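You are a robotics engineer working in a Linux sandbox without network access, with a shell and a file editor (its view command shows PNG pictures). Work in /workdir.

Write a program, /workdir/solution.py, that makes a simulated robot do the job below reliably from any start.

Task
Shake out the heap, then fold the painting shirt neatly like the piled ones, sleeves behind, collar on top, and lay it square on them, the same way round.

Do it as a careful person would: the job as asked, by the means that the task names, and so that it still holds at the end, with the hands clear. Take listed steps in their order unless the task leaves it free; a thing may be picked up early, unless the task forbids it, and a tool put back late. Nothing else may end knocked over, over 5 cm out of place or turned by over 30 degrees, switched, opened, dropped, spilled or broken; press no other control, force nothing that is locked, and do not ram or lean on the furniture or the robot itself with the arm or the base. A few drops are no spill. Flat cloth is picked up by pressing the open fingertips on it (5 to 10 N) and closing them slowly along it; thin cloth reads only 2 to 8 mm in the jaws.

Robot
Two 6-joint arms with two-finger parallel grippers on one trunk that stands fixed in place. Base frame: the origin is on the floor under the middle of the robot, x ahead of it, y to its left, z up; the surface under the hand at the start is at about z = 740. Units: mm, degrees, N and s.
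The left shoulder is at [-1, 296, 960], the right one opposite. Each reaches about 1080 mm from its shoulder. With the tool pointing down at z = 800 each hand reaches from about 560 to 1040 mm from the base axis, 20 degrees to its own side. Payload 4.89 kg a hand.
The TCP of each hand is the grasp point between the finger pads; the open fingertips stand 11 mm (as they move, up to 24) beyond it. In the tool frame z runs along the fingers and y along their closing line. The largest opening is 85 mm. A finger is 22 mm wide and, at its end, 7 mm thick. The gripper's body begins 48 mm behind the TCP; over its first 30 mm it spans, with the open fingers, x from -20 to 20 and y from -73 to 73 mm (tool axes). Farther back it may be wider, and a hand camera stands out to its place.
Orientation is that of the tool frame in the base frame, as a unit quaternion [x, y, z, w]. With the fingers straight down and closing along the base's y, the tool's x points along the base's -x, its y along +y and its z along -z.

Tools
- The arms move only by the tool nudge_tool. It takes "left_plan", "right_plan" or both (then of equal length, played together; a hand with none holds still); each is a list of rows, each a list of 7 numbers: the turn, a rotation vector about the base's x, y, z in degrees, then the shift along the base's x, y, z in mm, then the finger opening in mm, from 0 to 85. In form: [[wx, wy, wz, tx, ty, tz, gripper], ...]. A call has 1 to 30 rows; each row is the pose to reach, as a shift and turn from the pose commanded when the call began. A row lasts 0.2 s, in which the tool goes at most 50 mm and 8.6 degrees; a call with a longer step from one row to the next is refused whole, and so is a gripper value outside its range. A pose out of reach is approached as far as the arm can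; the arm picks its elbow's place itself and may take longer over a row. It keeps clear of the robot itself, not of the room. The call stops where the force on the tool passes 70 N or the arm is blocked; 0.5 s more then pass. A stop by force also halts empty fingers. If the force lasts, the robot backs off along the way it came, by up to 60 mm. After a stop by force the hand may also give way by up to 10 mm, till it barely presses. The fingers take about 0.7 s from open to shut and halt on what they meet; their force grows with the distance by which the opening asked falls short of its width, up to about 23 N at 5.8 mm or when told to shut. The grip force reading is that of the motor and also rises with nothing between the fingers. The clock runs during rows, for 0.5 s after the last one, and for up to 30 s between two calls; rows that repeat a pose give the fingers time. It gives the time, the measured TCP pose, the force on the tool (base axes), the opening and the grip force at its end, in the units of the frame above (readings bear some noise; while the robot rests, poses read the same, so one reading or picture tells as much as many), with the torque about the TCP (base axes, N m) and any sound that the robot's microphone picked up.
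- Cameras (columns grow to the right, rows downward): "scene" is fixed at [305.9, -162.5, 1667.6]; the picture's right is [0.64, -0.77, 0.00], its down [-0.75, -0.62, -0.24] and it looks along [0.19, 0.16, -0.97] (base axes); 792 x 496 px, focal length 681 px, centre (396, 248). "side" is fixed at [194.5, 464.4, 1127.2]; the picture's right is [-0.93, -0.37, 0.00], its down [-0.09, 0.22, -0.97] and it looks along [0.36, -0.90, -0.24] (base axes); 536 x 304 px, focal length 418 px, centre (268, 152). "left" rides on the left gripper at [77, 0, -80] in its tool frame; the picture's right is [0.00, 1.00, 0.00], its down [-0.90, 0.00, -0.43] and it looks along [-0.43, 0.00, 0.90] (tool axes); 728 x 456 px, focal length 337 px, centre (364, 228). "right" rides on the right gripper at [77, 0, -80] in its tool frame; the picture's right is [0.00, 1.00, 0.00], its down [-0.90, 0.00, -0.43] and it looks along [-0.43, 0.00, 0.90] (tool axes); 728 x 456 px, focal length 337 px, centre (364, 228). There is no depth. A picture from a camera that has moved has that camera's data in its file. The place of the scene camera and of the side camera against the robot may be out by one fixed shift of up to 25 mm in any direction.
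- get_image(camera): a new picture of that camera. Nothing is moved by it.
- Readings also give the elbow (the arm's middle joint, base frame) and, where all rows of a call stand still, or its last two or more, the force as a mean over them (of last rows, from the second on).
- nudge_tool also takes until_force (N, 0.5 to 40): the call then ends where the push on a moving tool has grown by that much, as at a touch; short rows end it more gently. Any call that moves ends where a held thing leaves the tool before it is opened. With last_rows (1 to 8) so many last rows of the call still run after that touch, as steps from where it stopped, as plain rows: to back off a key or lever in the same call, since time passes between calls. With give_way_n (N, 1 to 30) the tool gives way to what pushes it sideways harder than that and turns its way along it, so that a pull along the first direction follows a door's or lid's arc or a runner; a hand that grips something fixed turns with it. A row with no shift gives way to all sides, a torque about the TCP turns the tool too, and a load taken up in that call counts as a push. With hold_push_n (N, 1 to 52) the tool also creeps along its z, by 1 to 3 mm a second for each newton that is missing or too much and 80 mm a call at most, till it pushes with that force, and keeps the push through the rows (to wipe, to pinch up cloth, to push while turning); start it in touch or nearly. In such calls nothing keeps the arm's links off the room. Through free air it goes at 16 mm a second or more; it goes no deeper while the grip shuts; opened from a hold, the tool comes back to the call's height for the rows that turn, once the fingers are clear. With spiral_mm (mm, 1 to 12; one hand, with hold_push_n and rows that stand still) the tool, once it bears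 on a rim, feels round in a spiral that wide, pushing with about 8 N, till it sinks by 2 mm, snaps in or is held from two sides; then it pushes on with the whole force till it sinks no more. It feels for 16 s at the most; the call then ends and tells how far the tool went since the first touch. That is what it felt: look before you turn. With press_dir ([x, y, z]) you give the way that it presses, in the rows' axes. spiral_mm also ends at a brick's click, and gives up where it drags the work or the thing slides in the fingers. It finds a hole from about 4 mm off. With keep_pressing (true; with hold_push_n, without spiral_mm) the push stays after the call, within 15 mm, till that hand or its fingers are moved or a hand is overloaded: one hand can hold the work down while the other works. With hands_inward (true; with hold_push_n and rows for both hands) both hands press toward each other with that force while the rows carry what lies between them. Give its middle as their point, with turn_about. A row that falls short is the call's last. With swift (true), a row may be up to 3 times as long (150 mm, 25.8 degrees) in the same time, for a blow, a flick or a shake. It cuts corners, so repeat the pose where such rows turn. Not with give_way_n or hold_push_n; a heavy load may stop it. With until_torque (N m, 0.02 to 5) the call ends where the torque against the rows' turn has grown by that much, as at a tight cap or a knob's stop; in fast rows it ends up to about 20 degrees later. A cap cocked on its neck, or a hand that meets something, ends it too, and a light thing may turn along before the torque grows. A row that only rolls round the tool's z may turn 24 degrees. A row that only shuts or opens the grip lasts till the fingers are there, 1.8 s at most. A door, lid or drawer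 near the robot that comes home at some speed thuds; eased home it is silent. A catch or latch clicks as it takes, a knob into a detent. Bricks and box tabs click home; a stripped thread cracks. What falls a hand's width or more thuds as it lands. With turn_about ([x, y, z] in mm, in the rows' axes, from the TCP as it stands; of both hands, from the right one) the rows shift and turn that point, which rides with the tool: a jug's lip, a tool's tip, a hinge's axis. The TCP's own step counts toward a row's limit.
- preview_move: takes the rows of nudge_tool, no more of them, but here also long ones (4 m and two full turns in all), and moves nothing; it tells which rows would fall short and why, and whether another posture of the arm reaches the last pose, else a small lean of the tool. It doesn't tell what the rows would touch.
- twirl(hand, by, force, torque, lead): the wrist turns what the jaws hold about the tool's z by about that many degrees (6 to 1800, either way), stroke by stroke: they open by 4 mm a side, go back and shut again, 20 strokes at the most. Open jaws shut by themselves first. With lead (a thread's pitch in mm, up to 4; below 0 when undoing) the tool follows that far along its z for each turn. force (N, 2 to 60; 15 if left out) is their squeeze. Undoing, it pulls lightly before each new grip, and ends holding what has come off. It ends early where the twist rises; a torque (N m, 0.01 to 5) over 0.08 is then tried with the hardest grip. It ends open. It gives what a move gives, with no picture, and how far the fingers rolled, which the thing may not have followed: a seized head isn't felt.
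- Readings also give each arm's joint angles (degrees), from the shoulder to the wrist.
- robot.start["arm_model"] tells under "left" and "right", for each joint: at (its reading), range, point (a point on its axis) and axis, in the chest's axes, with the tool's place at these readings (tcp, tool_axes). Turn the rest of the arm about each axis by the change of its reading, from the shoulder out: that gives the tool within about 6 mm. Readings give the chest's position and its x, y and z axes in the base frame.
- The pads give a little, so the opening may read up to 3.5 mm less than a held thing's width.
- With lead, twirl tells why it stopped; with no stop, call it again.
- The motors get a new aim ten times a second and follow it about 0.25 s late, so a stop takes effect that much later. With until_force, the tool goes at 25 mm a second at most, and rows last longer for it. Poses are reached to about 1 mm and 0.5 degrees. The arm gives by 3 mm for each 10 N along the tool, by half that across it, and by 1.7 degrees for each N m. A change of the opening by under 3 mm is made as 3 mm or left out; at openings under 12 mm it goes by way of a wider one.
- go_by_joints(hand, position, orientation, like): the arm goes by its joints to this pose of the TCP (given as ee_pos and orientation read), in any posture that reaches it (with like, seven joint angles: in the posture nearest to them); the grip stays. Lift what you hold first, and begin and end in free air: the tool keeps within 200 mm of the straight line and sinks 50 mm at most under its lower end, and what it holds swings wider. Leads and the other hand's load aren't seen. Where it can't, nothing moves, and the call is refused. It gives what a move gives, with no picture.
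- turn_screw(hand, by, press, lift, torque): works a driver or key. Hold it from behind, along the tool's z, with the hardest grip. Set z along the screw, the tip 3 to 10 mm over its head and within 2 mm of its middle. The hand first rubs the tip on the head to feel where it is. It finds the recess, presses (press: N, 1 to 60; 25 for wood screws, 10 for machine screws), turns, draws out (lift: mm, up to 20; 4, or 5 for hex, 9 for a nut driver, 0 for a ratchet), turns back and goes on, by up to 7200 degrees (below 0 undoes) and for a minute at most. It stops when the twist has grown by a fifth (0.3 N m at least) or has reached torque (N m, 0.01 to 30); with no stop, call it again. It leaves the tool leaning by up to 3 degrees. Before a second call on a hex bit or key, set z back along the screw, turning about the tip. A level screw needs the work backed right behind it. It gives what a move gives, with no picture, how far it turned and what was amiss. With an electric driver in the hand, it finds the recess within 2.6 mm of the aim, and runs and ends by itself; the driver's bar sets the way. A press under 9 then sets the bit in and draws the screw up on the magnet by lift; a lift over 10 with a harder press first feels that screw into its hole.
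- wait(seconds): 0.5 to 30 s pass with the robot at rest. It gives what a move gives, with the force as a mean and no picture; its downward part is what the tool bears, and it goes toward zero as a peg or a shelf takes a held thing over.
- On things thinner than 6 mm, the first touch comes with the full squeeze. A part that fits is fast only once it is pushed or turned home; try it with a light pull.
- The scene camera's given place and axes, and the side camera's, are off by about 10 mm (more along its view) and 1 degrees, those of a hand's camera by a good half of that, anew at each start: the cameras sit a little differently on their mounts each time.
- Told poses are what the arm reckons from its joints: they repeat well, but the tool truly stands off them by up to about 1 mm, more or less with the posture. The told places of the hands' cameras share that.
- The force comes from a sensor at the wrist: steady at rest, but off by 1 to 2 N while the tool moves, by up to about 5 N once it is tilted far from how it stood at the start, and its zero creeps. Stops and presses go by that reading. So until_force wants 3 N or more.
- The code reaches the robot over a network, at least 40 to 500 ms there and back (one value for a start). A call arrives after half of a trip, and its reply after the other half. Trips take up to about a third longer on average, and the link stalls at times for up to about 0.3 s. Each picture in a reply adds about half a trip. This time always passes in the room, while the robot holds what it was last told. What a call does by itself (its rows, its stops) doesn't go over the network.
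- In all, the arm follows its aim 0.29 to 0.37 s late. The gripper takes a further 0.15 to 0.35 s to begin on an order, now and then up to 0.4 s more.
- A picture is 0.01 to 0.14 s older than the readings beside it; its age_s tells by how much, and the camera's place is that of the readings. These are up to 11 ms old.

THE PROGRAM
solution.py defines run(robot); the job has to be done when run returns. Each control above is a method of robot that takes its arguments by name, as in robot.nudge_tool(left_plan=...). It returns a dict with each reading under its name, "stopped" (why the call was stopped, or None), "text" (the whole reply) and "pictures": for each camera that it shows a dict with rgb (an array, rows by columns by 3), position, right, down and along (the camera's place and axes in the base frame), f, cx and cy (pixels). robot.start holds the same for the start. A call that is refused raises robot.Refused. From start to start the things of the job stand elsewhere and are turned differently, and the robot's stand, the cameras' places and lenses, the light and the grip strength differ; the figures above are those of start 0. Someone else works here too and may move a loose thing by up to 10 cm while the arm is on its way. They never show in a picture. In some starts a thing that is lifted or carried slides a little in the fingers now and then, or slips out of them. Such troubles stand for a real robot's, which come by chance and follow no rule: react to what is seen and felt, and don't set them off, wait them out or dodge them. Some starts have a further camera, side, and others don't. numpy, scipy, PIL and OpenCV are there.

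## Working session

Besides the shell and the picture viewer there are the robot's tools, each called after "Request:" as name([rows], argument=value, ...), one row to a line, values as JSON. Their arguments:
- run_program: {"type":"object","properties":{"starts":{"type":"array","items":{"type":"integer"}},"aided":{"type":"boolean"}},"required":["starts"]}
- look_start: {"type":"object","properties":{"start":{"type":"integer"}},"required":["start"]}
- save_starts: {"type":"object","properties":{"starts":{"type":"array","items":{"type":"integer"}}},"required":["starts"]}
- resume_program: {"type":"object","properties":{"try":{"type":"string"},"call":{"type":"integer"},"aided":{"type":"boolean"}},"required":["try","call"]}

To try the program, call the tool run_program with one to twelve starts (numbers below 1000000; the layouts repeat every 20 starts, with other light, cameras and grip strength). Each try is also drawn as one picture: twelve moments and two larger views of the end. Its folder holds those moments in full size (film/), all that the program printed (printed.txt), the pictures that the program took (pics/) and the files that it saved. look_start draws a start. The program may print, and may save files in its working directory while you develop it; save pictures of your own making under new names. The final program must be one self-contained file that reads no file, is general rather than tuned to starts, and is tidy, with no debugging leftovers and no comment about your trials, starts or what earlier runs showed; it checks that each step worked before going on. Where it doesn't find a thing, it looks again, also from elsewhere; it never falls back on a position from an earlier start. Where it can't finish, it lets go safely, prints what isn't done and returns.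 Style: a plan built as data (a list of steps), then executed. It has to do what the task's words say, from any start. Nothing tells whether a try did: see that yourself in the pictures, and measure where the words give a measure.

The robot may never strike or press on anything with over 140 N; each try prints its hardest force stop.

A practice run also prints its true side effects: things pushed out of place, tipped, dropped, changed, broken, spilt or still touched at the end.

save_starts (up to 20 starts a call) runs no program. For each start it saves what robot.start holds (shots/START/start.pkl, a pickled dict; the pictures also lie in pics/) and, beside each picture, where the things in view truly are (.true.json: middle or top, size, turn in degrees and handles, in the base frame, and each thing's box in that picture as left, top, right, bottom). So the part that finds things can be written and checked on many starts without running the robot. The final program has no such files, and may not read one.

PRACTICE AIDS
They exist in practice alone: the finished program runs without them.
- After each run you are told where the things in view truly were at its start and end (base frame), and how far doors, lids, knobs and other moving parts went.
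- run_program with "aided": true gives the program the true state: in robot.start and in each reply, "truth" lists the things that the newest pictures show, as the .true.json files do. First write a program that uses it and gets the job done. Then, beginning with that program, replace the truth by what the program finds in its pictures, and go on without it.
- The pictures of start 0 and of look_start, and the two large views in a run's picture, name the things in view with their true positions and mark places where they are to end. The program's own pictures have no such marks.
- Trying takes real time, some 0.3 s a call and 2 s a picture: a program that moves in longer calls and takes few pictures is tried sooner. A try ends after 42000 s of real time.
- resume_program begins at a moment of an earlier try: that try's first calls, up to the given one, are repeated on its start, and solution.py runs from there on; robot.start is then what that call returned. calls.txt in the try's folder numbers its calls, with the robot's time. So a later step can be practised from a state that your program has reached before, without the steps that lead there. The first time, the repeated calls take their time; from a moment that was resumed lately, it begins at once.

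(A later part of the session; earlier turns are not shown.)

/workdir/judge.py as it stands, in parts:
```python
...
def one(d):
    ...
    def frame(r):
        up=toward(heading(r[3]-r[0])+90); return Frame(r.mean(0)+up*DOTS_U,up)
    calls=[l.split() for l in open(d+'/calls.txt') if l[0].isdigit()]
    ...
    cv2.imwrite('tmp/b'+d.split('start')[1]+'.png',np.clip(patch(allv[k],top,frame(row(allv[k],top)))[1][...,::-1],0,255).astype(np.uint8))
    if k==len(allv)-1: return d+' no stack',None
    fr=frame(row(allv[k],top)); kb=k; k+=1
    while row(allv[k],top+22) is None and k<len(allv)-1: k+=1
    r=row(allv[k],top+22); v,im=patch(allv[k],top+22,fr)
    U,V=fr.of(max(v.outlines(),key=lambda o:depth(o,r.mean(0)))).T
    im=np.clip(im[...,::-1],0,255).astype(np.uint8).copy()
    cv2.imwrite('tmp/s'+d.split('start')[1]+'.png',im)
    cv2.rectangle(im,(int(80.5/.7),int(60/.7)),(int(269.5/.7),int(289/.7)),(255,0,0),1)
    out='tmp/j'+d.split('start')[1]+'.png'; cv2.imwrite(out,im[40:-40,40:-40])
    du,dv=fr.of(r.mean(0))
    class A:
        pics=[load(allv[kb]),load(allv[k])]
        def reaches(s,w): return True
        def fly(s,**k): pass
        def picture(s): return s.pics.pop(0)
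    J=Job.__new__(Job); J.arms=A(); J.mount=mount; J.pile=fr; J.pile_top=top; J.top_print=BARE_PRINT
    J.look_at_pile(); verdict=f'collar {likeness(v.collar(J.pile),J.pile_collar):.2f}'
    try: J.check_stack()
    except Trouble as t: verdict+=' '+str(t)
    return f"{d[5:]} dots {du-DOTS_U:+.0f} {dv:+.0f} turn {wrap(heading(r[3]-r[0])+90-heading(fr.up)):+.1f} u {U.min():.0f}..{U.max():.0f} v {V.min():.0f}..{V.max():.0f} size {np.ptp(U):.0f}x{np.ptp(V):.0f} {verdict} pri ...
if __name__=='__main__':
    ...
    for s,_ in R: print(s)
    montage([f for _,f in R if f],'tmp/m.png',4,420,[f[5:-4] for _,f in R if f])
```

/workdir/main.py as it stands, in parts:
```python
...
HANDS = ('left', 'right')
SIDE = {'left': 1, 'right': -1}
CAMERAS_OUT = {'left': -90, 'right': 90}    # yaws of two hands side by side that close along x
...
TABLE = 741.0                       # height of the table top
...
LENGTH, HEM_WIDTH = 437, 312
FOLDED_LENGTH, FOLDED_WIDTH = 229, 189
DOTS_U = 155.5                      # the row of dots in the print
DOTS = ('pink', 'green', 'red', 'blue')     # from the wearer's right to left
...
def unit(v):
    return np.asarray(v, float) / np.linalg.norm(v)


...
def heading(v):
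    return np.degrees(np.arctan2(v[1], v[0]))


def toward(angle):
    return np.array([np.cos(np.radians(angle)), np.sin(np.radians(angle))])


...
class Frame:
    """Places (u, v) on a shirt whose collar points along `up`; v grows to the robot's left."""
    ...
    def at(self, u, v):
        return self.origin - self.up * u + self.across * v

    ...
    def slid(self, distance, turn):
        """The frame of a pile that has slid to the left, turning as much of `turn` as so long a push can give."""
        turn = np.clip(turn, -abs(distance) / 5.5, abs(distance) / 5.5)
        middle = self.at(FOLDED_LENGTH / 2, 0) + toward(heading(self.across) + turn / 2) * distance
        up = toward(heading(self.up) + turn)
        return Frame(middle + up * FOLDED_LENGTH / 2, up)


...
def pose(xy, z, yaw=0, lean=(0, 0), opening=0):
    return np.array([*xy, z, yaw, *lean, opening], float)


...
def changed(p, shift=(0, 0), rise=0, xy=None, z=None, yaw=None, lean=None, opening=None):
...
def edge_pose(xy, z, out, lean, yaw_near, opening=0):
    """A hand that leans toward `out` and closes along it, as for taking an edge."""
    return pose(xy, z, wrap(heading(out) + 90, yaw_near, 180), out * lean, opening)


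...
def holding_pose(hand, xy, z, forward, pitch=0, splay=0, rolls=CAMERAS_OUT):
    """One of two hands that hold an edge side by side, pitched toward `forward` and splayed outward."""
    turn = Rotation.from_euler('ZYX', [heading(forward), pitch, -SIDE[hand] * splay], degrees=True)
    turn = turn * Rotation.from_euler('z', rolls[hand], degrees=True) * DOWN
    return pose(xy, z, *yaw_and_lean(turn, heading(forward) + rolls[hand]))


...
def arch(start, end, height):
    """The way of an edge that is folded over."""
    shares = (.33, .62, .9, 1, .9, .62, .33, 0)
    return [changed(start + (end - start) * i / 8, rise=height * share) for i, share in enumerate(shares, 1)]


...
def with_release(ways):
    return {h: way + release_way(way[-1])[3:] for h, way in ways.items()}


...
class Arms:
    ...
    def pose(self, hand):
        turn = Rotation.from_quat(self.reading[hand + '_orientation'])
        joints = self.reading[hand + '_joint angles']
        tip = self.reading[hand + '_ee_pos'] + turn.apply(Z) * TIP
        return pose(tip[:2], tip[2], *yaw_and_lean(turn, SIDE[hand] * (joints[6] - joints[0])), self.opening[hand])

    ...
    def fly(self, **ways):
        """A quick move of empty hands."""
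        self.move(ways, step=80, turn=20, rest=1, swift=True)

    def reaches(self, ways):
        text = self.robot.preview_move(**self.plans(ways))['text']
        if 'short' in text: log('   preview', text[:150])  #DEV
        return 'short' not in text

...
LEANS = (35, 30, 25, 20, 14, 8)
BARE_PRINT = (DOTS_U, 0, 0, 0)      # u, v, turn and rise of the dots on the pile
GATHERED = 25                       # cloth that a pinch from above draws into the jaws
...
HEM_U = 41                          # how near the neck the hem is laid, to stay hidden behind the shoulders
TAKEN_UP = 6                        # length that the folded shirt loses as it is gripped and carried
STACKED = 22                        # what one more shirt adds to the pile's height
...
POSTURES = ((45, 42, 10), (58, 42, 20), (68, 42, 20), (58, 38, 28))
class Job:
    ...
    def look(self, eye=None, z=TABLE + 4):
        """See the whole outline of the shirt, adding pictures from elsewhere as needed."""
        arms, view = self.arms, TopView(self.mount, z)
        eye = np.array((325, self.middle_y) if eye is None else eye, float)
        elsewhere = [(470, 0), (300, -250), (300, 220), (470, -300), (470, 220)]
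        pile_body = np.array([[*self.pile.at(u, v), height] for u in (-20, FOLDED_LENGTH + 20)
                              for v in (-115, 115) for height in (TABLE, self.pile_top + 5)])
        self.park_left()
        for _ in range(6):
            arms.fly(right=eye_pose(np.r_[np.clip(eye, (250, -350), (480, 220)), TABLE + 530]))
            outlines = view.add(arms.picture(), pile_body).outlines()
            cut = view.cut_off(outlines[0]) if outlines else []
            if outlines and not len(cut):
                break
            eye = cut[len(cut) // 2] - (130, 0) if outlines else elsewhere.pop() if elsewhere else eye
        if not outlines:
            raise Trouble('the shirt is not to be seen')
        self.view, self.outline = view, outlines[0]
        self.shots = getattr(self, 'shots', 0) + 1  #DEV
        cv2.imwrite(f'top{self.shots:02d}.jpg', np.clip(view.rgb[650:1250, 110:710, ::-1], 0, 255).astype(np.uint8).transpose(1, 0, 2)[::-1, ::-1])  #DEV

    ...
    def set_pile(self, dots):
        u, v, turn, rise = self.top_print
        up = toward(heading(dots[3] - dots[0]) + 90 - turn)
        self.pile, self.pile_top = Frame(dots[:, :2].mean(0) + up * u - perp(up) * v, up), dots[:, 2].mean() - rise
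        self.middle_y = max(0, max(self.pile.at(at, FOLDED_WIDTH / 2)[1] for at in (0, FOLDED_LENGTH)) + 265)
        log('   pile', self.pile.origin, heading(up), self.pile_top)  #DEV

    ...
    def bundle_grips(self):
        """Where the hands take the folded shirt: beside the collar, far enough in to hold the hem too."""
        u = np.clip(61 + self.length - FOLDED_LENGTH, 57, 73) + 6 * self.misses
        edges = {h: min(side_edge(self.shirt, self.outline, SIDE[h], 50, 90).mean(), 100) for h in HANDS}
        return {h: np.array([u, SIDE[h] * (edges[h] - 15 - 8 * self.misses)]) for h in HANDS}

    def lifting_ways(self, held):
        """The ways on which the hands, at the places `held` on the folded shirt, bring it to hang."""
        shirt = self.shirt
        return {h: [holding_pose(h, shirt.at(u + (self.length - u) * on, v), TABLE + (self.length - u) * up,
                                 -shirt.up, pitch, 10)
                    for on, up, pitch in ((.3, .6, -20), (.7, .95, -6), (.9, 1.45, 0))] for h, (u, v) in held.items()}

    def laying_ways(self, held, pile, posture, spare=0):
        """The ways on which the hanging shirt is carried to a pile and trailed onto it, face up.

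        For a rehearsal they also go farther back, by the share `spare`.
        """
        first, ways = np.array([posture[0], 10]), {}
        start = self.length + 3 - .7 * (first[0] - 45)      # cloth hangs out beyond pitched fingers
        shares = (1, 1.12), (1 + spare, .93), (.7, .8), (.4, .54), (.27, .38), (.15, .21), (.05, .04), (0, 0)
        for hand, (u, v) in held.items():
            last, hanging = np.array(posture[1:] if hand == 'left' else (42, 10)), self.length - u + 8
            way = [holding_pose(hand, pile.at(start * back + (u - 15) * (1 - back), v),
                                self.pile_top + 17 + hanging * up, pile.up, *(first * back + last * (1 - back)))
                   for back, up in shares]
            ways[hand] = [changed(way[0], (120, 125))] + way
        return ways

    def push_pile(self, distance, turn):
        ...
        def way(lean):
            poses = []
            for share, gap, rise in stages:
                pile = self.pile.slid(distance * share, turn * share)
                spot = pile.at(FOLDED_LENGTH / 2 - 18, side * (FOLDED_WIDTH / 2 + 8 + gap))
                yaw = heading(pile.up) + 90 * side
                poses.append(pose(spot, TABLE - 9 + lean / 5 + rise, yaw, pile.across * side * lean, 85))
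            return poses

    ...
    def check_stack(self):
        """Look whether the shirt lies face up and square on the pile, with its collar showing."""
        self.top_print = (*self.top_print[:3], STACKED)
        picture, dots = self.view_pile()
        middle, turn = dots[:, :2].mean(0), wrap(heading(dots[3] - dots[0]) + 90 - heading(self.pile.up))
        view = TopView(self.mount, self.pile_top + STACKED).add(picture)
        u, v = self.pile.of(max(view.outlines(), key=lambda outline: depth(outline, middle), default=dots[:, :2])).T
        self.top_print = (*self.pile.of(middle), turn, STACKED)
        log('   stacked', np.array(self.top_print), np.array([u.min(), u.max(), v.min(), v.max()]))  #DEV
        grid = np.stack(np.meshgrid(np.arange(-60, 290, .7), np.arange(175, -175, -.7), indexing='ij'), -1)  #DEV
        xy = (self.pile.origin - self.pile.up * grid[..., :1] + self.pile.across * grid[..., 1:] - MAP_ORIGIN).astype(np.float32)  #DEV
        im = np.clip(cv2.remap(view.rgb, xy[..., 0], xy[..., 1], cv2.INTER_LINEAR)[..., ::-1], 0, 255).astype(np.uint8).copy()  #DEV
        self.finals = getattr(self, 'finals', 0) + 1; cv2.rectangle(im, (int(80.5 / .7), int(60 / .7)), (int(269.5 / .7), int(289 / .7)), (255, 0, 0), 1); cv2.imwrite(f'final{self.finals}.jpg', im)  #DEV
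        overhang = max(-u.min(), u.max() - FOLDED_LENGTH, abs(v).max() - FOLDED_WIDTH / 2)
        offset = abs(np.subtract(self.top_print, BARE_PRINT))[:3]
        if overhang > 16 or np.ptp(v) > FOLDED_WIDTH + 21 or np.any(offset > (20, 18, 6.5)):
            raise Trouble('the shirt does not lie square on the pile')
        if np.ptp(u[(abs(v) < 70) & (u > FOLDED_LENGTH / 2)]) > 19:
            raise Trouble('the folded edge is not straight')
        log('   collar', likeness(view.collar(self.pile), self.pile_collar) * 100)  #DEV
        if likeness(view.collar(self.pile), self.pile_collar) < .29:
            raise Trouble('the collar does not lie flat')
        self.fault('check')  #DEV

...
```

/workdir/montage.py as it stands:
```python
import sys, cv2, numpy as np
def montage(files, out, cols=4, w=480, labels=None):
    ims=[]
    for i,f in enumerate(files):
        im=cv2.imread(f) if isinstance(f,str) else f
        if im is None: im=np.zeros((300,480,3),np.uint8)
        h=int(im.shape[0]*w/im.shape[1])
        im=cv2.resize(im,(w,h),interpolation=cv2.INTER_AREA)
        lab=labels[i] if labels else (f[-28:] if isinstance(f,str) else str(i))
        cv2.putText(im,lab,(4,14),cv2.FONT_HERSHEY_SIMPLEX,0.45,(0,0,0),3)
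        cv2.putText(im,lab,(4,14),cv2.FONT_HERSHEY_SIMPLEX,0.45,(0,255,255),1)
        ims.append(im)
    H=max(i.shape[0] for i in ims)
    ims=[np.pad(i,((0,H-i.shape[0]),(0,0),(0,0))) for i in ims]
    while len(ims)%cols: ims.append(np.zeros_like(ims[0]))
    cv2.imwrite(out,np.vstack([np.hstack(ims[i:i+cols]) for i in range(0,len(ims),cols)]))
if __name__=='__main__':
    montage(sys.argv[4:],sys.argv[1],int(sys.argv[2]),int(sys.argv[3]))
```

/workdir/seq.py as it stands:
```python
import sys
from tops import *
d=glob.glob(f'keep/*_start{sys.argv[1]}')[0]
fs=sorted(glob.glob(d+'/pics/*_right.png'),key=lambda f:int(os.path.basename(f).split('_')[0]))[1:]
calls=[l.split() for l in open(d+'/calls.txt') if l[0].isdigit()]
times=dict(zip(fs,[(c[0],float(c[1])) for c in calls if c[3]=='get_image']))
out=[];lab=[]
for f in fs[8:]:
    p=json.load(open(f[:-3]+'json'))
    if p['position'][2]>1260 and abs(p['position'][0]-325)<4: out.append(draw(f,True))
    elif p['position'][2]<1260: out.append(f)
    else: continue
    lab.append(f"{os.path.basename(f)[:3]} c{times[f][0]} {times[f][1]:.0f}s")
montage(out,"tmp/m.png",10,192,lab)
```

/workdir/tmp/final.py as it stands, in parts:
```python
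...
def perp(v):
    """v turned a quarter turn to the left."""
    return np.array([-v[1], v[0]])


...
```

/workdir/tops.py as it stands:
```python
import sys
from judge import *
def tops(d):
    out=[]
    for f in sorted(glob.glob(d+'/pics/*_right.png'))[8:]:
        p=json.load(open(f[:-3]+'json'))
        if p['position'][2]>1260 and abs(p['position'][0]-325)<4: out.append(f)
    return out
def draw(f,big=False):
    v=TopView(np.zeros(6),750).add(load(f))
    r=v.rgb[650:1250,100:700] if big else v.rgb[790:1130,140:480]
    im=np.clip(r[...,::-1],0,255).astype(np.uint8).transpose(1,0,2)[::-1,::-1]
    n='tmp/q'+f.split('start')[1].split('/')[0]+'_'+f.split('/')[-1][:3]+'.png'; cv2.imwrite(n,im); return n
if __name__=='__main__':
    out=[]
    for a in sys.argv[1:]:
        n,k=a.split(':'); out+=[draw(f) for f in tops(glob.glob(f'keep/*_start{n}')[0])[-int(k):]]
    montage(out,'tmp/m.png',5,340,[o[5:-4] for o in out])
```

View /workdir/tmp/m2.png

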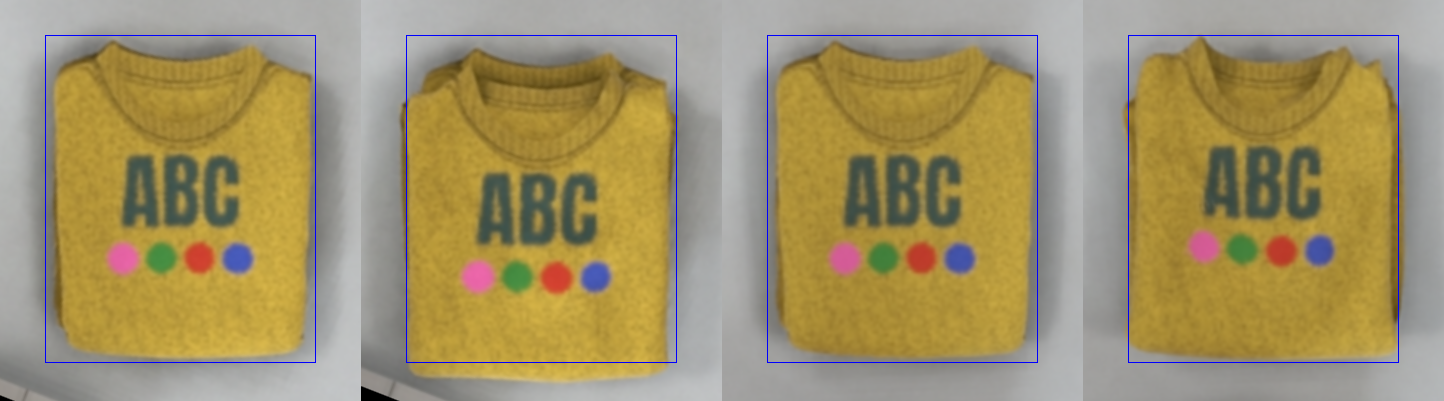

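```bash
cd /workdir && cp main.py main_v12.py && cp solution.py solution_037.py && python3 - <<'EOF'
s=open('main.py').read()
def rep(a,b):
    global s
    assert s.count(a)==1,(s.count(a),a)
    s=s.replace(a,b)
rep("FOLDED_LENGTH, FOLDED_WIDTH = 229, 189","FOLDED_LENGTH, FOLDED_WIDTH = 221, 182")
rep("DOTS_U = 155.5                      # the row of dots in the print","DOTS_U, DOTS_V = 151.5, 2           # the middle of the row of dots on a piled shirt")
rep("BARE_PRINT = (DOTS_U, 0, 0, 0)      # u, v,","BARE_PRINT = (DOTS_U, DOTS_V, 0, 0)     # u, v,")
rep("TAKEN_UP = 6 ","TAKEN_UP = 14")
rep("np.clip(61 + self.length - FOLDED_LENGTH","np.clip(53 + self.length - FOLDED_LENGTH")
rep("start = self.length + 3 - .7","start = self.length - 7 - .7")
rep("(u - 15) * (1 - back)","(u - 25) * (1 - back)")
rep("if overhang > 16 or","if overhang > 15 or")
rep("for u in (-20, FOLDED_LENGTH + 20)","for u in (-24, FOLDED_LENGTH + 24)")
rep("for at in (0, FOLDED_LENGTH)) + 265)","for at in (0, FOLDED_LENGTH)) + 271)")
rep("FOLDED_WIDTH / 2 + 8 + gap","FOLDED_WIDTH / 2 + 11 + gap")
open('main.py','w').write(s)
EOF
grep -n "FOLDED_" main.py | grep -v '#DEV' | cut -c1-150; grep -v '#DEV' main.py > tmp/final.py; awk 'length>120' tmp/final.py
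cp tmp/final.py solution.py; cat >> solution.py <<'EOF'


def run(robot):
    job = Job(robot); arms = job.arms
    shirt = job.shirt = Frame(np.array([283., 0]), np.array([-1., 0])); job.length = 235
    arms.fly(**{h: pose((450, SIDE[h] * 230), 990, CAMERAS_OUT[h], opening=30) for h in HANDS})
    outs = {h: unit(-shirt.up + .2 * SIDE[h] * shirt.across) for h in HANDS}
    outs2 = {h: unit(shirt.up + .2 * SIDE[h] * shirt.across) for h in HANDS}
    def best(choices, f):
        return next((c for c in choices if arms.reaches(f(c))), None)
    for v in (74, 70, 66, 62, 58):
        grip = lambda lean: {h: edge_pose(shirt.at(418, SIDE[h] * v), TABLE, outs[h], lean, CAMERAS_OUT[h], 30) for h in HANDS}
        a = best(LEANS, lambda lean: {h: [changed(p, rise=70), p] for h, p in grip(lean).items()})
        b = a and best(LEANS, lambda lean: with_release({h: arch(p, holding_pose(h, shirt.at(60, SIDE[h] * v), TABLE + 24, -shirt.up, -lean, 7), 150) for h, p in grip(a).items()}))
        c = best(LEANS, lambda lean: {h: [edge_pose(shirt.at(67, SIDE[h] * v), TABLE + z, outs2[h], lean, CAMERAS_OUT[h], 44) for z in (70, 0)] for h in HANDS})
        held = {h: np.array([67, SIDE[h] * v]) for h in HANDS}
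        d = arms.reaches(job.lifting_ways(held))
        print(v, a, b, c, d)
    job.pile_top = 775
    piles = [(446,-648,-104),(409,-575,-74),(403,-513,-56),(382,-560,-75),(355,-460,-85),(466,-688,-114),(372,-481,-102),(356,-473,-92),(394,-504,-80),(329,-493,-82),
             (385,-490,-105),(405,-538,-121),(400,-414,-95),(356,-520,-69),(369,-368,-78),(408,-458,-80),(416,-636,-98),(358,-544,-75),(400,-629,-80),(374,-635,-118)]
    for n, (x, y, t) in enumerate(piles):
        out = []
        for v, back in ((80, 6), (76, 0), (70, 0)):
            up = toward(t + 90.6); pile = Frame(np.array([x, y]) + up * (FOLDED_LENGTH / 2 - back), up)
            held = {h: np.array([67, SIDE[h] * v]) for h in HANDS}; lifted = job.lifting_ways(held)
            def rehearsal(choice):
                ways = with_release(job.laying_ways(held, pile.slid(choice[0], max(0, -2 * heading(up))), choice[1], spare=.07))
                return {h: lifted[h][-1:] + ways[h] for h in HANDS}
            r = best([(dist, p) for dist in (0, *range(60, 350, 40)) for p in POSTURES[1:3]], rehearsal)
            out.append(r and (r[0], r[1][0]))
        print(n, out)
EOF
```

```text
27:FOLDED_LENGTH, FOLDED_WIDTH = 221, 182
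88:        middle = self.at(FOLDED_LENGTH / 2, 0) + toward(heading(self.across) + turn / 2) * distance
90:        return Frame(middle + up * FOLDED_LENGTH / 2, up)
579:        pile_body = np.array([[*self.pile.at(u, v), height] for u in (-24, FOLDED_LENGTH + 24)
611:        self.middle_y = max(0, max(self.pile.at(at, FOLDED_WIDTH / 2)[1] for at in (0, FOLDED_LENGTH)) + 271)
616:        near = self.pile.at(FOLDED_LENGTH / 2, 0)
864:        excess = edges - FOLDED_WIDTH / 2
882:        self.fold_over(lambda lean: {h: edge_pose(shirt.at(u, side * FOLDED_WIDTH - v), heights[h], -out, lean, 0)
902:        self.check_fold(FOLDED_LENGTH + TAKEN_UP, 12)
908:        u = np.clip(53 + self.length - FOLDED_LENGTH, 57, 73) + 6 * self.misses
944:                spot = pile.at(FOLDED_LENGTH / 2 - 18, side * (FOLDED_WIDTH / 2 + 11 + gap))
961:            u, v = self.pile.of(goal.at(FOLDED_LENGTH / 2, 0)) - (FOLDED_LENGTH / 2, 0)
1032:        overhang = max(-u.min(), u.max() - FOLDED_LENGTH, abs(v).max() - FOLDED_WIDTH / 2)
1034:        if overhang > 15 or np.ptp(v) > FOLDED_WIDTH + 21 or np.any(offset > (20, 18, 6.5)):
1036:        if np.ptp(u[(abs(v) < 70) & (u > FOLDED_LENGTH / 2)]) > 19:
1078:            grip = pose(self.pile.at(FOLDED_LENGTH / 3, 0), self.pile_top + 12, lean=(10, 0), opening=44)
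```

Request:
run_program(starts=[7], aided=true)

```text
start 7: the program ran to its end; ended at 51 s after 251 calls; force stops 0; side effects: none; picture: runs/038_start7/film.png
truly, at the start (base frame, mm): yellow painting shirt middle [423.0, -111.0, 772.0], its own corners (two of the hem, then the upper outer ends) [[344.0, -115.0, 741.0], [416.0, -107.0, 741.0], [472.0, -209.0, 741.0], [368.0, -34.0, 741.0]], the middle of its top edge [507.0, -133.0, 745.0], 20% lying open; folded painting shirt middle [356.0, -473.0, 771.0], turned -92.0 degrees; folded painting shirt middle [366.0, -472.0, 750.0], turned -95.0 degrees
truly, at the end (base frame, mm): yellow painting shirt middle [423.0, -111.0, 772.0], its own corners (two of the hem, then the upper outer ends) [[344.0, -115.0, 741.0], [416.0, -107.0, 741.0], [472.0, -209.0, 741.0], [368.0, -34.0, 741.0]], the middle of its top edge [507.0, -133.0, 745.0], 20% lying open; folded painting shirt middle [356.0, -473.0, 771.0], turned -92.0 degrees; folded painting shirt middle [366.0, -472.0, 750.0], turned -95.0 degrees
74 35 35 35 True
70 35 35 35 True
66 35 35 35 True
62 35 35 35 True
58 35 35 35 True
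0 [(180, 58), (180, 58), (180, 58)]
1 [(60, 58), (60, 58), (60, 58)]
2 [(0, 58), (0, 58), (0, 58)]
3 [(60, 58), (60, 58), (60, 58)]
4 [(0, 58), (0, 58), (0, 58)]
5 [(220, 58), (220, 58), (220, 58)]
6 [(60, 58), (60, 58), (60, 58)]
7 [(0, 58), (0, 58), (60, 58)]
8 [(0, 58), (0, 58), (0, 58)]
9 [(0, 58), (0, 58), (0, 58)]
10 [(60, 58), (60, 58), (60, 58)]
11 [(180, 58), (180, 58), (180, 58)]
12 [(0, 58), (0, 58), (0, 58)]
13 [(0, 58), (0, 58), (0, 58)]
14 [(0, 58), (0, 58), (0, 58)]
15 [(0, 58), (0, 58), (0, 58)]
16 [(180, 58), (180, 58), (180, 58)]
17 [(0, 58), (0, 58), (0, 58)]
18 [(140, 58), (140, 58), (140, 58)]
19 [(180, 58), (180, 58), (180, 58)]
```

```bash
cd /workdir && cp tmp/final.py solution.py; cat runs/038_start7/printed.txt
```

```text
74 35 35 35 True
70 35 35 35 True
66 35 35 35 True
62 35 35 35 True
58 35 35 35 True
0 [(180, 58), (180, 58), (180, 58)]
1 [(60, 58), (60, 58), (60, 58)]
2 [(0, 58), (0, 58), (0, 58)]
3 [(60, 58), (60, 58), (60, 58)]
4 [(0, 58), (0, 58), (0, 58)]
5 [(220, 58), (220, 58), (220, 58)]
6 [(60, 58), (60, 58), (60, 58)]
7 [(0, 58), (0, 58), (60, 58)]
8 [(0, 58), (0, 58), (0, 58)]
9 [(0, 58), (0, 58), (0, 58)]
10 [(60, 58), (60, 58), (60, 58)]
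11 [(180, 58), (180, 58), (180, 58)]
12 [(0, 58), (0, 58), (0, 58)]
13 [(0, 58), (0, 58), (0, 58)]
14 [(0, 58), (0, 58), (0, 58)]
15 [(0, 58), (0, 58), (0, 58)]
16 [(180, 58), (180, 58), (180, 58)]
17 [(0, 58), (0, 58), (0, 58)]
18 [(140, 58), (140, 58), (140, 58)]
19 [(180, 58), (180, 58), (180, 58)]
```

```bash
cd /workdir && grep -c "^def run" solution.py && cmp solution.py tmp/final.py && python3 - <<'EOF'
s=open('judge.py').read()
s=s.replace("return Frame(r.mean(0)+up*DOTS_U,up)","return Frame(r.mean(0)+up*DOTS_U-perp(up)*DOTS_V,up)")
s=s.replace("(int(80.5/.7),int(60/.7)),(int(269.5/.7),int(289/.7))","(int(84/.7),int(60/.7)),(int(266/.7),int(281/.7))")
s=s.replace("{dv:+.0f}","{dv-DOTS_V:+.0f}").replace("'tmp/m.png',4,420","'tmp/m.png',4,360")
open('judge.py','w').write(s)
EOF
```

```text
2
```

Request:
run_program(starts=[7000,7021,7044,7065,7089,7110,7132,7153,7175,7196,7217,7239])

```text
start 7000: the program ran to its end; ended at 301 s after 182 calls; force stops 0; side effects: none; picture: runs/039_start7000/film.png
truly, at the start (base frame, mm): yellow painting shirt middle [467.0, -179.0, 772.0], its own corners (two of the hem, then the upper outer ends) [[546.0, -174.0, 741.0], [474.0, -183.0, 741.0], [418.0, -81.0, 741.0], [522.0, -256.0, 741.0]], the middle of its top edge [383.0, -157.0, 745.0], 20% lying open; folded painting shirt middle [446.0, -648.0, 771.0], turned -104.0 degrees; folded painting shirt middle [456.0, -648.0, 750.0], turned -107.0 degrees
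truly, at the end (base frame, mm): yellow painting shirt middle [440.0, -639.0, 795.0], its own corners (two of the hem, then the upper outer ends) [[540.0, -635.0, 790.0], [519.0, -699.0, 790.0], [441.0, -690.0, 797.0], [462.0, -593.0, 796.0]], the middle of its top edge [547.0, -670.0, 783.0], 27% lying open; folded painting shirt middle [454.0, -648.0, 771.0], turned -105.0 degrees; folded painting shirt middle [462.0, -650.0, 750.0], turned -107.0 degrees

start 7021: the program ran to its end; ended at 362 s after 221 calls; force stops 0; side effects: none; picture: runs/039_start7021/film.png
truly, at the start (base frame, mm): yellow painting shirt middle [417.0, -129.0, 772.0], its own corners (two of the hem, then the upper outer ends) [[496.0, -124.0, 741.0], [424.0, -133.0, 741.0], [368.0, -31.0, 741.0], [472.0, -206.0, 741.0]], the middle of its top edge [333.0, -107.0, 745.0], 20% lying open; folded painting shirt middle [409.0, -575.0, 771.0], turned -74.0 degrees; folded painting shirt middle [419.0, -563.0, 750.0], turned -77.0 degrees
truly, at the end (base frame, mm): yellow painting shirt middle [394.0, -573.0, 795.0], its own corners (two of the hem, then the upper outer ends) [[480.0, -522.0, 791.0], [495.0, -576.0, 793.0], [391.0, -585.0, 791.0], [392.0, -549.0, 794.0]], the middle of its top edge [496.0, -551.0, 787.0], 26% lying open; folded painting shirt middle [410.0, -574.0, 771.0], turned -75.0 degrees; folded painting shirt middle [419.0, -565.0, 750.0], turned -77.0 degrees

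start 7044: the program ran to its end; ended at 1022 s after 498 calls; force stops 0; side effects: none; picture: runs/039_start7044/film.png
truly, at the start (base frame, mm): yellow painting shirt middle [417.0, -129.0, 772.0], its own corners (two of the hem, then the upper outer ends) [[496.0, -124.0, 741.0], [424.0, -133.0, 741.0], [368.0, -31.0, 741.0], [472.0, -206.0, 741.0]], the middle of its top edge [333.0, -107.0, 745.0], 20% lying open; folded painting shirt middle [355.0, -460.0, 771.0], turned -85.0 degrees; folded painting shirt middle [367.0, -452.0, 750.0], turned -87.0 degrees
truly, at the end (base frame, mm): yellow painting shirt middle [348.0, -459.0, 795.0], its own corners (two of the hem, then the upper outer ends) [[435.0, -404.0, 790.0], [446.0, -479.0, 790.0], [352.0, -485.0, 788.0], [341.0, -428.0, 801.0]], the middle of its top edge [456.0, -446.0, 786.0], 28% lying open; folded painting shirt middle [357.0, -460.0, 771.0], turned -85.0 degrees; folded painting shirt middle [369.0, -452.0, 750.0], turned -88.0 degrees

start 7065: the program ran to its end; ended at 442 s after 265 calls; force stops 0; side effects: none; picture: runs/039_start7065/film.png
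truly, at the start (base frame, mm): yellow painting shirt middle [473.0, -211.0, 772.0], its own corners (two of the hem, then the upper outer ends) [[394.0, -215.0, 741.0], [466.0, -207.0, 741.0], [523.0, -309.0, 741.0], [418.0, -134.0, 741.0]], the middle of its top edge [557.0, -233.0, 745.0], 20% lying open; folded painting shirt middle [466.0, -688.0, 771.0], turned -114.0 degrees; folded painting shirt middle [475.0, -684.0, 750.0], turned -117.0 degrees
truly, at the end (base frame, mm): yellow painting shirt middle [473.0, -686.0, 795.0], its own corners (two of the hem, then the upper outer ends) [[579.0, -679.0, 786.0], [548.0, -743.0, 791.0], [466.0, -736.0, 790.0], [483.0, -658.0, 788.0]], the middle of its top edge [576.0, -721.0, 783.0], 27% lying open; folded painting shirt middle [482.0, -688.0, 771.0], turned -110.0 degrees; folded painting shirt middle [489.0, -688.0, 750.0], turned -111.0 degrees

start 7089: the program ran to its end; ended at 309 s after 151 calls; force stops 0; side effects: none; picture: runs/039_start7089/film.png
truly, at the start (base frame, mm): yellow painting shirt middle [417.0, -129.0, 772.0], its own corners (two of the hem, then the upper outer ends) [[496.0, -124.0, 741.0], [424.0, -133.0, 741.0], [368.0, -31.0, 741.0], [472.0, -206.0, 741.0]], the middle of its top edge [333.0, -107.0, 745.0], 20% lying open; folded painting shirt middle [329.0, -493.0, 771.0], turned -82.0 degrees; folded painting shirt middle [341.0, -483.0, 750.0], turned -85.0 degrees
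truly, at the end (base frame, mm): yellow painting shirt middle [328.0, -493.0, 796.0], its own corners (two of the hem, then the upper outer ends) [[415.0, -449.0, 794.0], [421.0, -516.0, 793.0], [336.0, -552.0, 794.0], [314.0, -459.0, 798.0]], the middle of its top edge [435.0, -476.0, 790.0], 27% lying open; folded painting shirt middle [333.0, -492.0, 771.0], turned -83.0 degrees; folded painting shirt middle [344.0, -483.0, 750.0], turned -85.0 degrees

start 7110: the program ran to its end; ended at 243 s after 145 calls; force stops 0; side effects: none; picture: runs/039_start7110/film.png
truly, at the start (base frame, mm): yellow painting shirt middle [423.0, -111.0, 772.0], its own corners (two of the hem, then the upper outer ends) [[344.0, -115.0, 741.0], [416.0, -107.0, 741.0], [472.0, -209.0, 741.0], [368.0, -34.0, 741.0]], the middle of its top edge [507.0, -133.0, 745.0], 20% lying open; folded painting shirt middle [385.0, -490.0, 771.0], turned -105.0 degrees; folded painting shirt middle [394.0, -490.0, 750.0], turned -108.0 degrees
truly, at the end (base frame, mm): yellow painting shirt middle [372.0, -485.0, 795.0], its own corners (two of the hem, then the upper outer ends) [[467.0, -463.0, 790.0], [448.0, -527.0, 792.0], [368.0, -525.0, 792.0], [380.0, -443.0, 792.0]], the middle of its top edge [486.0, -506.0, 783.0], 28% lying open; folded painting shirt middle [387.0, -487.0, 771.0], turned -101.0 degrees; folded painting shirt middle [395.0, -493.0, 750.0], turned -103.0 degrees

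start 7132: the program ran to its end; ended at 261 s after 149 calls; force stops 0; side effects: none; picture: runs/039_start7132/film.png
truly, at the start (base frame, mm): yellow painting shirt middle [423.0, -61.0, 772.0], its own corners (two of the hem, then the upper outer ends) [[344.0, -65.0, 741.0], [416.0, -57.0, 741.0], [472.0, -159.0, 741.0], [368.0, 16.0, 741.0]], the middle of its top edge [507.0, -83.0, 745.0], 20% lying open; folded painting shirt middle [400.0, -414.0, 771.0], turned -95.0 degrees; folded painting shirt middle [410.0, -416.0, 750.0], turned -98.0 degrees
truly, at the end (base frame, mm): yellow painting shirt middle [393.0, -412.0, 796.0], its own corners (two of the hem, then the upper outer ends) [[488.0, -378.0, 792.0], [448.0, -446.0, 794.0], [405.0, -449.0, 795.0], [393.0, -377.0, 790.0]], the middle of its top edge [502.0, -419.0, 783.0], 27% lying open; folded painting shirt middle [406.0, -415.0, 771.0], turned -95.0 degrees; folded painting shirt middle [416.0, -417.0, 750.0], turned -98.0 degrees

start 7153: the program ran to its end; ended at 202 s after 121 calls; force stops 0; side effects: none; picture: runs/039_start7153/film.png
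truly, at the start (base frame, mm): yellow painting shirt middle [423.0, -111.0, 772.0], its own corners (two of the hem, then the upper outer ends) [[344.0, -115.0, 741.0], [416.0, -107.0, 741.0], [472.0, -209.0, 741.0], [368.0, -34.0, 741.0]], the middle of its top edge [507.0, -133.0, 745.0], 20% lying open; folded painting shirt middle [356.0, -521.0, 771.0], turned -69.0 degrees; folded painting shirt middle [364.0, -512.0, 750.0], turned -72.0 degrees
truly, at the end (base frame, mm): yellow painting shirt middle [357.0, -516.0, 795.0], its own corners (two of the hem, then the upper outer ends) [[446.0, -458.0, 792.0], [459.0, -512.0, 791.0], [386.0, -556.0, 794.0], [345.0, -483.0, 796.0]], the middle of its top edge [454.0, -478.0, 789.0], 27% lying open; folded painting shirt middle [359.0, -519.0, 771.0], turned -70.0 degrees; folded painting shirt middle [367.0, -510.0, 750.0], turned -72.0 degrees

start 7175: the program ran to its end; ended at 361 s after 190 calls; force stops 0; side effects: none; picture: runs/039_start7175/film.png
truly, at the start (base frame, mm): yellow painting shirt middle [417.0, -129.0, 772.0], its own corners (two of the hem, then the upper outer ends) [[496.0, -124.0, 741.0], [424.0, -133.0, 741.0], [368.0, -31.0, 741.0], [472.0, -206.0, 741.0]], the middle of its top edge [333.0, -107.0, 745.0], 20% lying open; folded painting shirt middle [408.0, -458.0, 771.0], turned -80.0 degrees; folded painting shirt middle [419.0, -446.0, 750.0], turned -82.0 degrees
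truly, at the end (base frame, mm): yellow painting shirt middle [408.0, -460.0, 796.0], its own corners (two of the hem, then the upper outer ends) [[496.0, -408.0, 796.0], [489.0, -472.0, 790.0], [418.0, -512.0, 791.0], [390.0, -436.0, 799.0]], the middle of its top edge [514.0, -435.0, 784.0], 26% lying open; folded painting shirt middle [412.0, -457.0, 771.0], turned -79.0 degrees; folded painting shirt middle [423.0, -445.0, 750.0], turned -82.0 degrees

start 7196: the program ran to its end; ended at 325 s after 185 calls; force stops 0; side effects: none; picture: runs/039_start7196/film.png
truly, at the start (base frame, mm): yellow painting shirt middle [417.0, -129.0, 772.0], its own corners (two of the hem, then the upper outer ends) [[496.0, -125.0, 741.0], [424.0, -133.0, 741.0], [368.0, -31.0, 741.0], [472.0, -206.0, 741.0]], the middle of its top edge [333.0, -107.0, 745.0], 20% lying open; folded painting shirt middle [416.0, -637.0, 771.0], turned -98.0 degrees; folded painting shirt middle [426.0, -640.0, 750.0], turned -101.0 degrees
truly, at the end (base frame, mm): yellow painting shirt middle [408.0, -634.0, 795.0], its own corners (two of the hem, then the upper outer ends) [[509.0, -621.0, 790.0], [495.0, -671.0, 792.0], [406.0, -687.0, 796.0], [432.0, -595.0, 790.0]], the middle of its top edge [515.0, -653.0, 784.0], 27% lying open; folded painting shirt middle [420.0, -636.0, 771.0], turned -99.0 degrees; folded painting shirt middle [429.0, -643.0, 750.0], turned -101.0 degrees

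start 7217: the program ran to its end; ended at 279 s after 152 calls; force stops 0; side effects: none; picture: runs/039_start7217/film.png
truly, at the start (base frame, mm): yellow painting shirt middle [417.0, -129.0, 772.0], its own corners (two of the hem, then the upper outer ends) [[496.0, -124.0, 741.0], [424.0, -133.0, 741.0], [368.0, -31.0, 741.0], [472.0, -206.0, 741.0]], the middle of its top edge [333.0, -107.0, 745.0], 20% lying open; folded painting shirt middle [358.0, -544.0, 771.0], turned -75.0 degrees; folded painting shirt middle [368.0, -532.0, 750.0], turned -77.0 degrees
truly, at the end (base frame, mm): yellow painting shirt middle [353.0, -546.0, 795.0], its own corners (two of the hem, then the upper outer ends) [[437.0, -485.0, 791.0], [450.0, -547.0, 804.0], [368.0, -590.0, 791.0], [348.0, -512.0, 791.0]], the middle of its top edge [456.0, -518.0, 790.0], 27% lying open; folded painting shirt middle [361.0, -543.0, 771.0], turned -75.0 degrees; folded painting shirt middle [371.0, -531.0, 750.0], turned -77.0 degrees

start 7239: the program ran to its end; ended at 301 s after 182 calls; force stops 0; side effects: none; picture: runs/039_start7239/film.png
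truly, at the start (base frame, mm): yellow painting shirt middle [417.0, -229.0, 772.0], its own corners (two of the hem, then the upper outer ends) [[496.0, -224.0, 741.0], [424.0, -233.0, 741.0], [368.0, -131.0, 741.0], [472.0, -306.0, 741.0]], the middle of its top edge [333.0, -207.0, 745.0], 20% lying open; folded painting shirt middle [374.0, -635.0, 771.0], turned -118.0 degrees; folded painting shirt middle [383.0, -632.0, 750.0], turned -120.0 degrees
truly, at the end (base frame, mm): yellow painting shirt middle [368.0, -633.0, 795.0], its own corners (two of the hem, then the upper outer ends) [[479.0, -637.0, 790.0], [439.0, -711.0, 795.0], [346.0, -656.0, 800.0], [378.0, -587.0, 795.0]], the middle of its top edge [468.0, -666.0, 788.0], 27% lying open; folded painting shirt middle [386.0, -636.0, 771.0], turned -115.0 degrees; folded painting shirt middle [393.0, -633.0, 750.0], turned -116.0 degrees
```

```bash
cd /workdir && grep -n "^def run" solution.py && cmp solution.py tmp/final.py && python3 judge.py 039; cp tmp/m.png tmp/m_039.png; for d in runs/039_*; do n=${d##*/}; mkdir -p keep/$n/pics; cp $d/pics/*_right.* keep/$n/pics/; cp $d/calls.txt keep/$n/; done
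```

```text
133:def run_up(p, slide):
1066:def run(robot):
039_start7000 dots -8 +7 turn -2.6 u 1..220 v -88..97 size 219x185 collar 0.82 printed: ''
039_start7021 dots -3 +4 turn -4.3 u 4..220 v -85..98 size 216x183 collar 0.79 printed: ''
039_start7044 dots -10 -4 turn +1.5 u 3..218 v -97..100 size 215x198 collar 0.72 printed: ''
039_start7065 dots -13 -2 turn +1.1 u -3..217 v -93..91 size 219x184 collar 0.75 printed: ''
039_start7089 dots -17 +4 turn -1.4 u -1..213 v -94..96 size 214x190 collar 0.67 printed: ''
039_start7110 dots -9 -2 turn +2.7 u -4..224 v -94..92 size 229x186 collar 0.82 printed: ''
039_start7132 dots -12 -1 turn +2.8 u -3..217 v -96..95 size 220x191 collar 0.81 printed: ''
039_start7153 dots -13 +8 turn -3.4 u -5..212 v -89..93 size 217x183 collar 0.84 printed: ''
039_start7175 dots -16 +2 turn -0.8 u -10..210 v -96..90 size 220x186 collar 0.80 printed: ''
039_start7196 dots -8 +2 turn -0.3 u -0..219 v -89..91 size 220x179 collar 0.79 printed: ''
039_start7217 dots -10 -2 turn +1.6 u -0..217 v -95..93 size 217x188 collar 0.71 printed: ''
039_start7239 dots +4 -10 turn +2.2 u 6..221 v -98..89 size 215x188 collar 0.75 printed: ''
```

View /workdir/tmp/m_039.png

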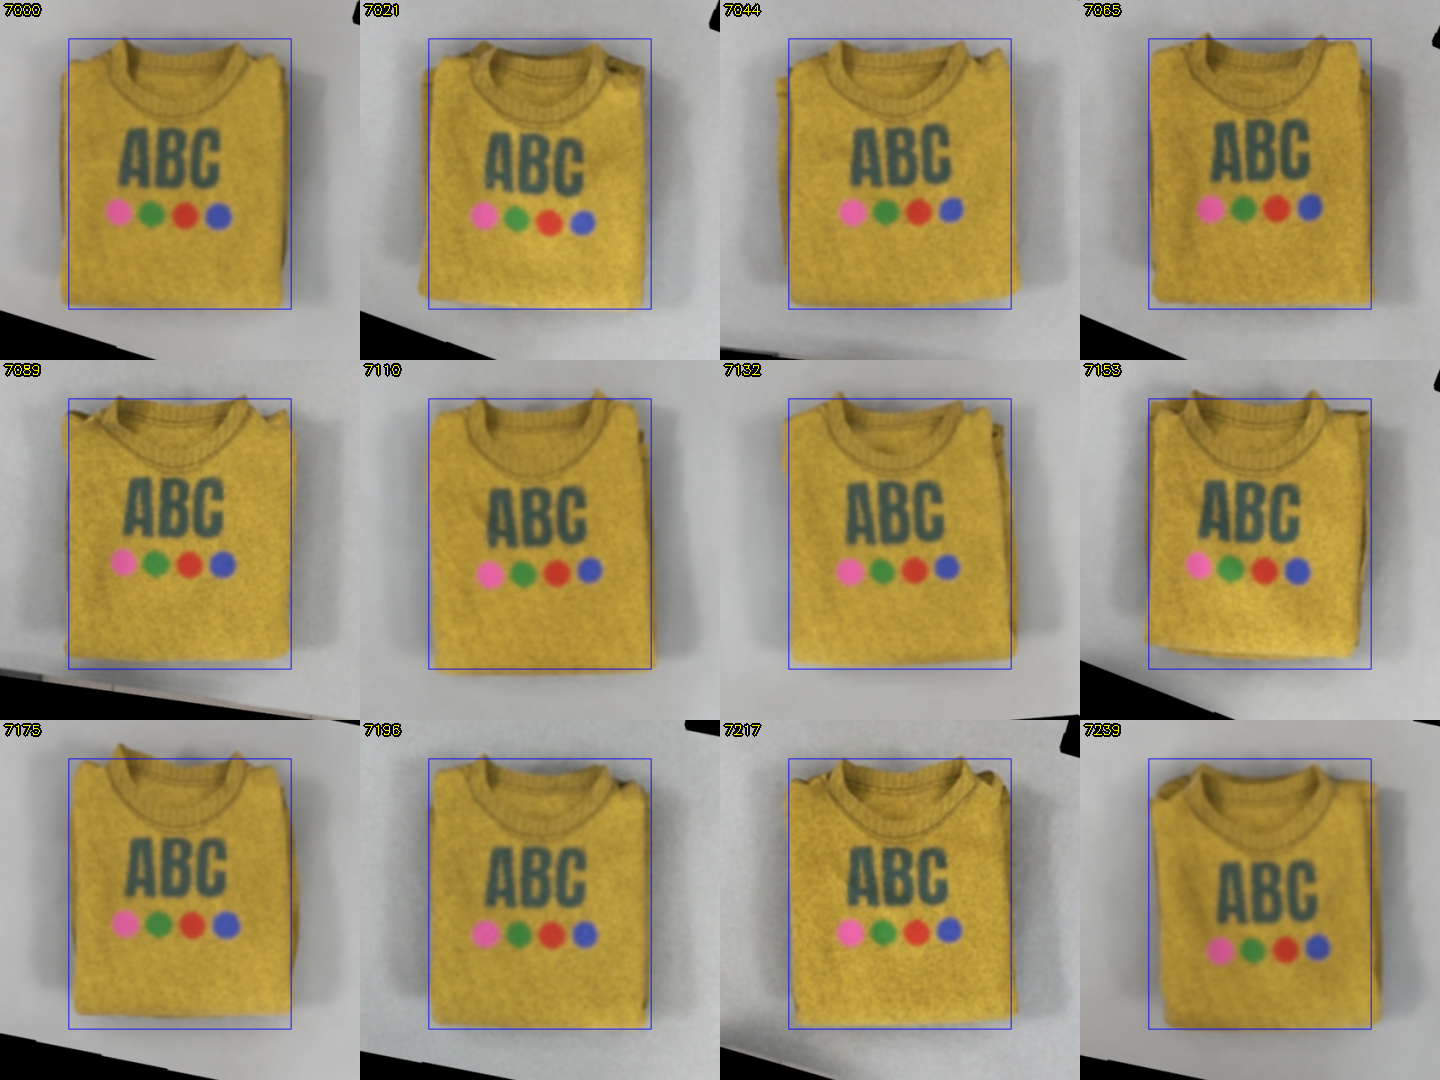

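```bash
cd /workdir && ls runs | tail -15 && diff <(grep -v '#DEV' main.py) solution.py && echo same && wc -l solution.py && python3 judge.py 039 && python3 seq.py 7044
```

```text
037_start6208
037_start6229
038_start7
039_start7000
039_start7021
039_start7044
039_start7065
039_start7089
039_start7110
039_start7132
039_start7153
039_start7175
039_start7196
039_start7217
039_start7239
same
1087 solution.py
039_start7000 dots -8 +7 turn -2.6 u 1..220 v -88..97 size 219x185 collar 0.82 printed: ''
039_start7021 dots -3 +4 turn -4.3 u 4..220 v -85..98 size 216x183 collar 0.79 printed: ''
039_start7044 dots -10 -4 turn +1.5 u 3..218 v -97..100 size 215x198 collar 0.72 printed: ''
039_start7065 dots -13 -2 turn +1.1 u -3..217 v -93..91 size 219x184 collar 0.75 printed: ''
039_start7089 dots -17 +4 turn -1.4 u -1..213 v -94..96 size 214x190 collar 0.67 printed: ''
039_start7110 dots -9 -2 turn +2.7 u -4..224 v -94..92 size 229x186 collar 0.82 printed: ''
039_start7132 dots -12 -1 turn +2.8 u -3..217 v -96..95 size 220x191 collar 0.81 printed: ''
039_start7153 dots -13 +8 turn -3.4 u -5..212 v -89..93 size 217x183 collar 0.84 printed: ''
039_start7175 dots -16 +2 turn -0.8 u -10..210 v -96..90 size 220x186 collar 0.80 printed: ''
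039_start7196 dots -8 +2 turn -0.3 u -0..219 v -89..91 size 220x179 collar 0.79 printed: ''
039_start7217 dots -10 -2 turn +1.6 u -0..217 v -95..93 size 217x188 collar 0.71 printed: ''
039_start7239 dots +4 -10 turn +2.2 u 6..221 v -98..89 size 215x188 collar 0.75 printed: ''
```

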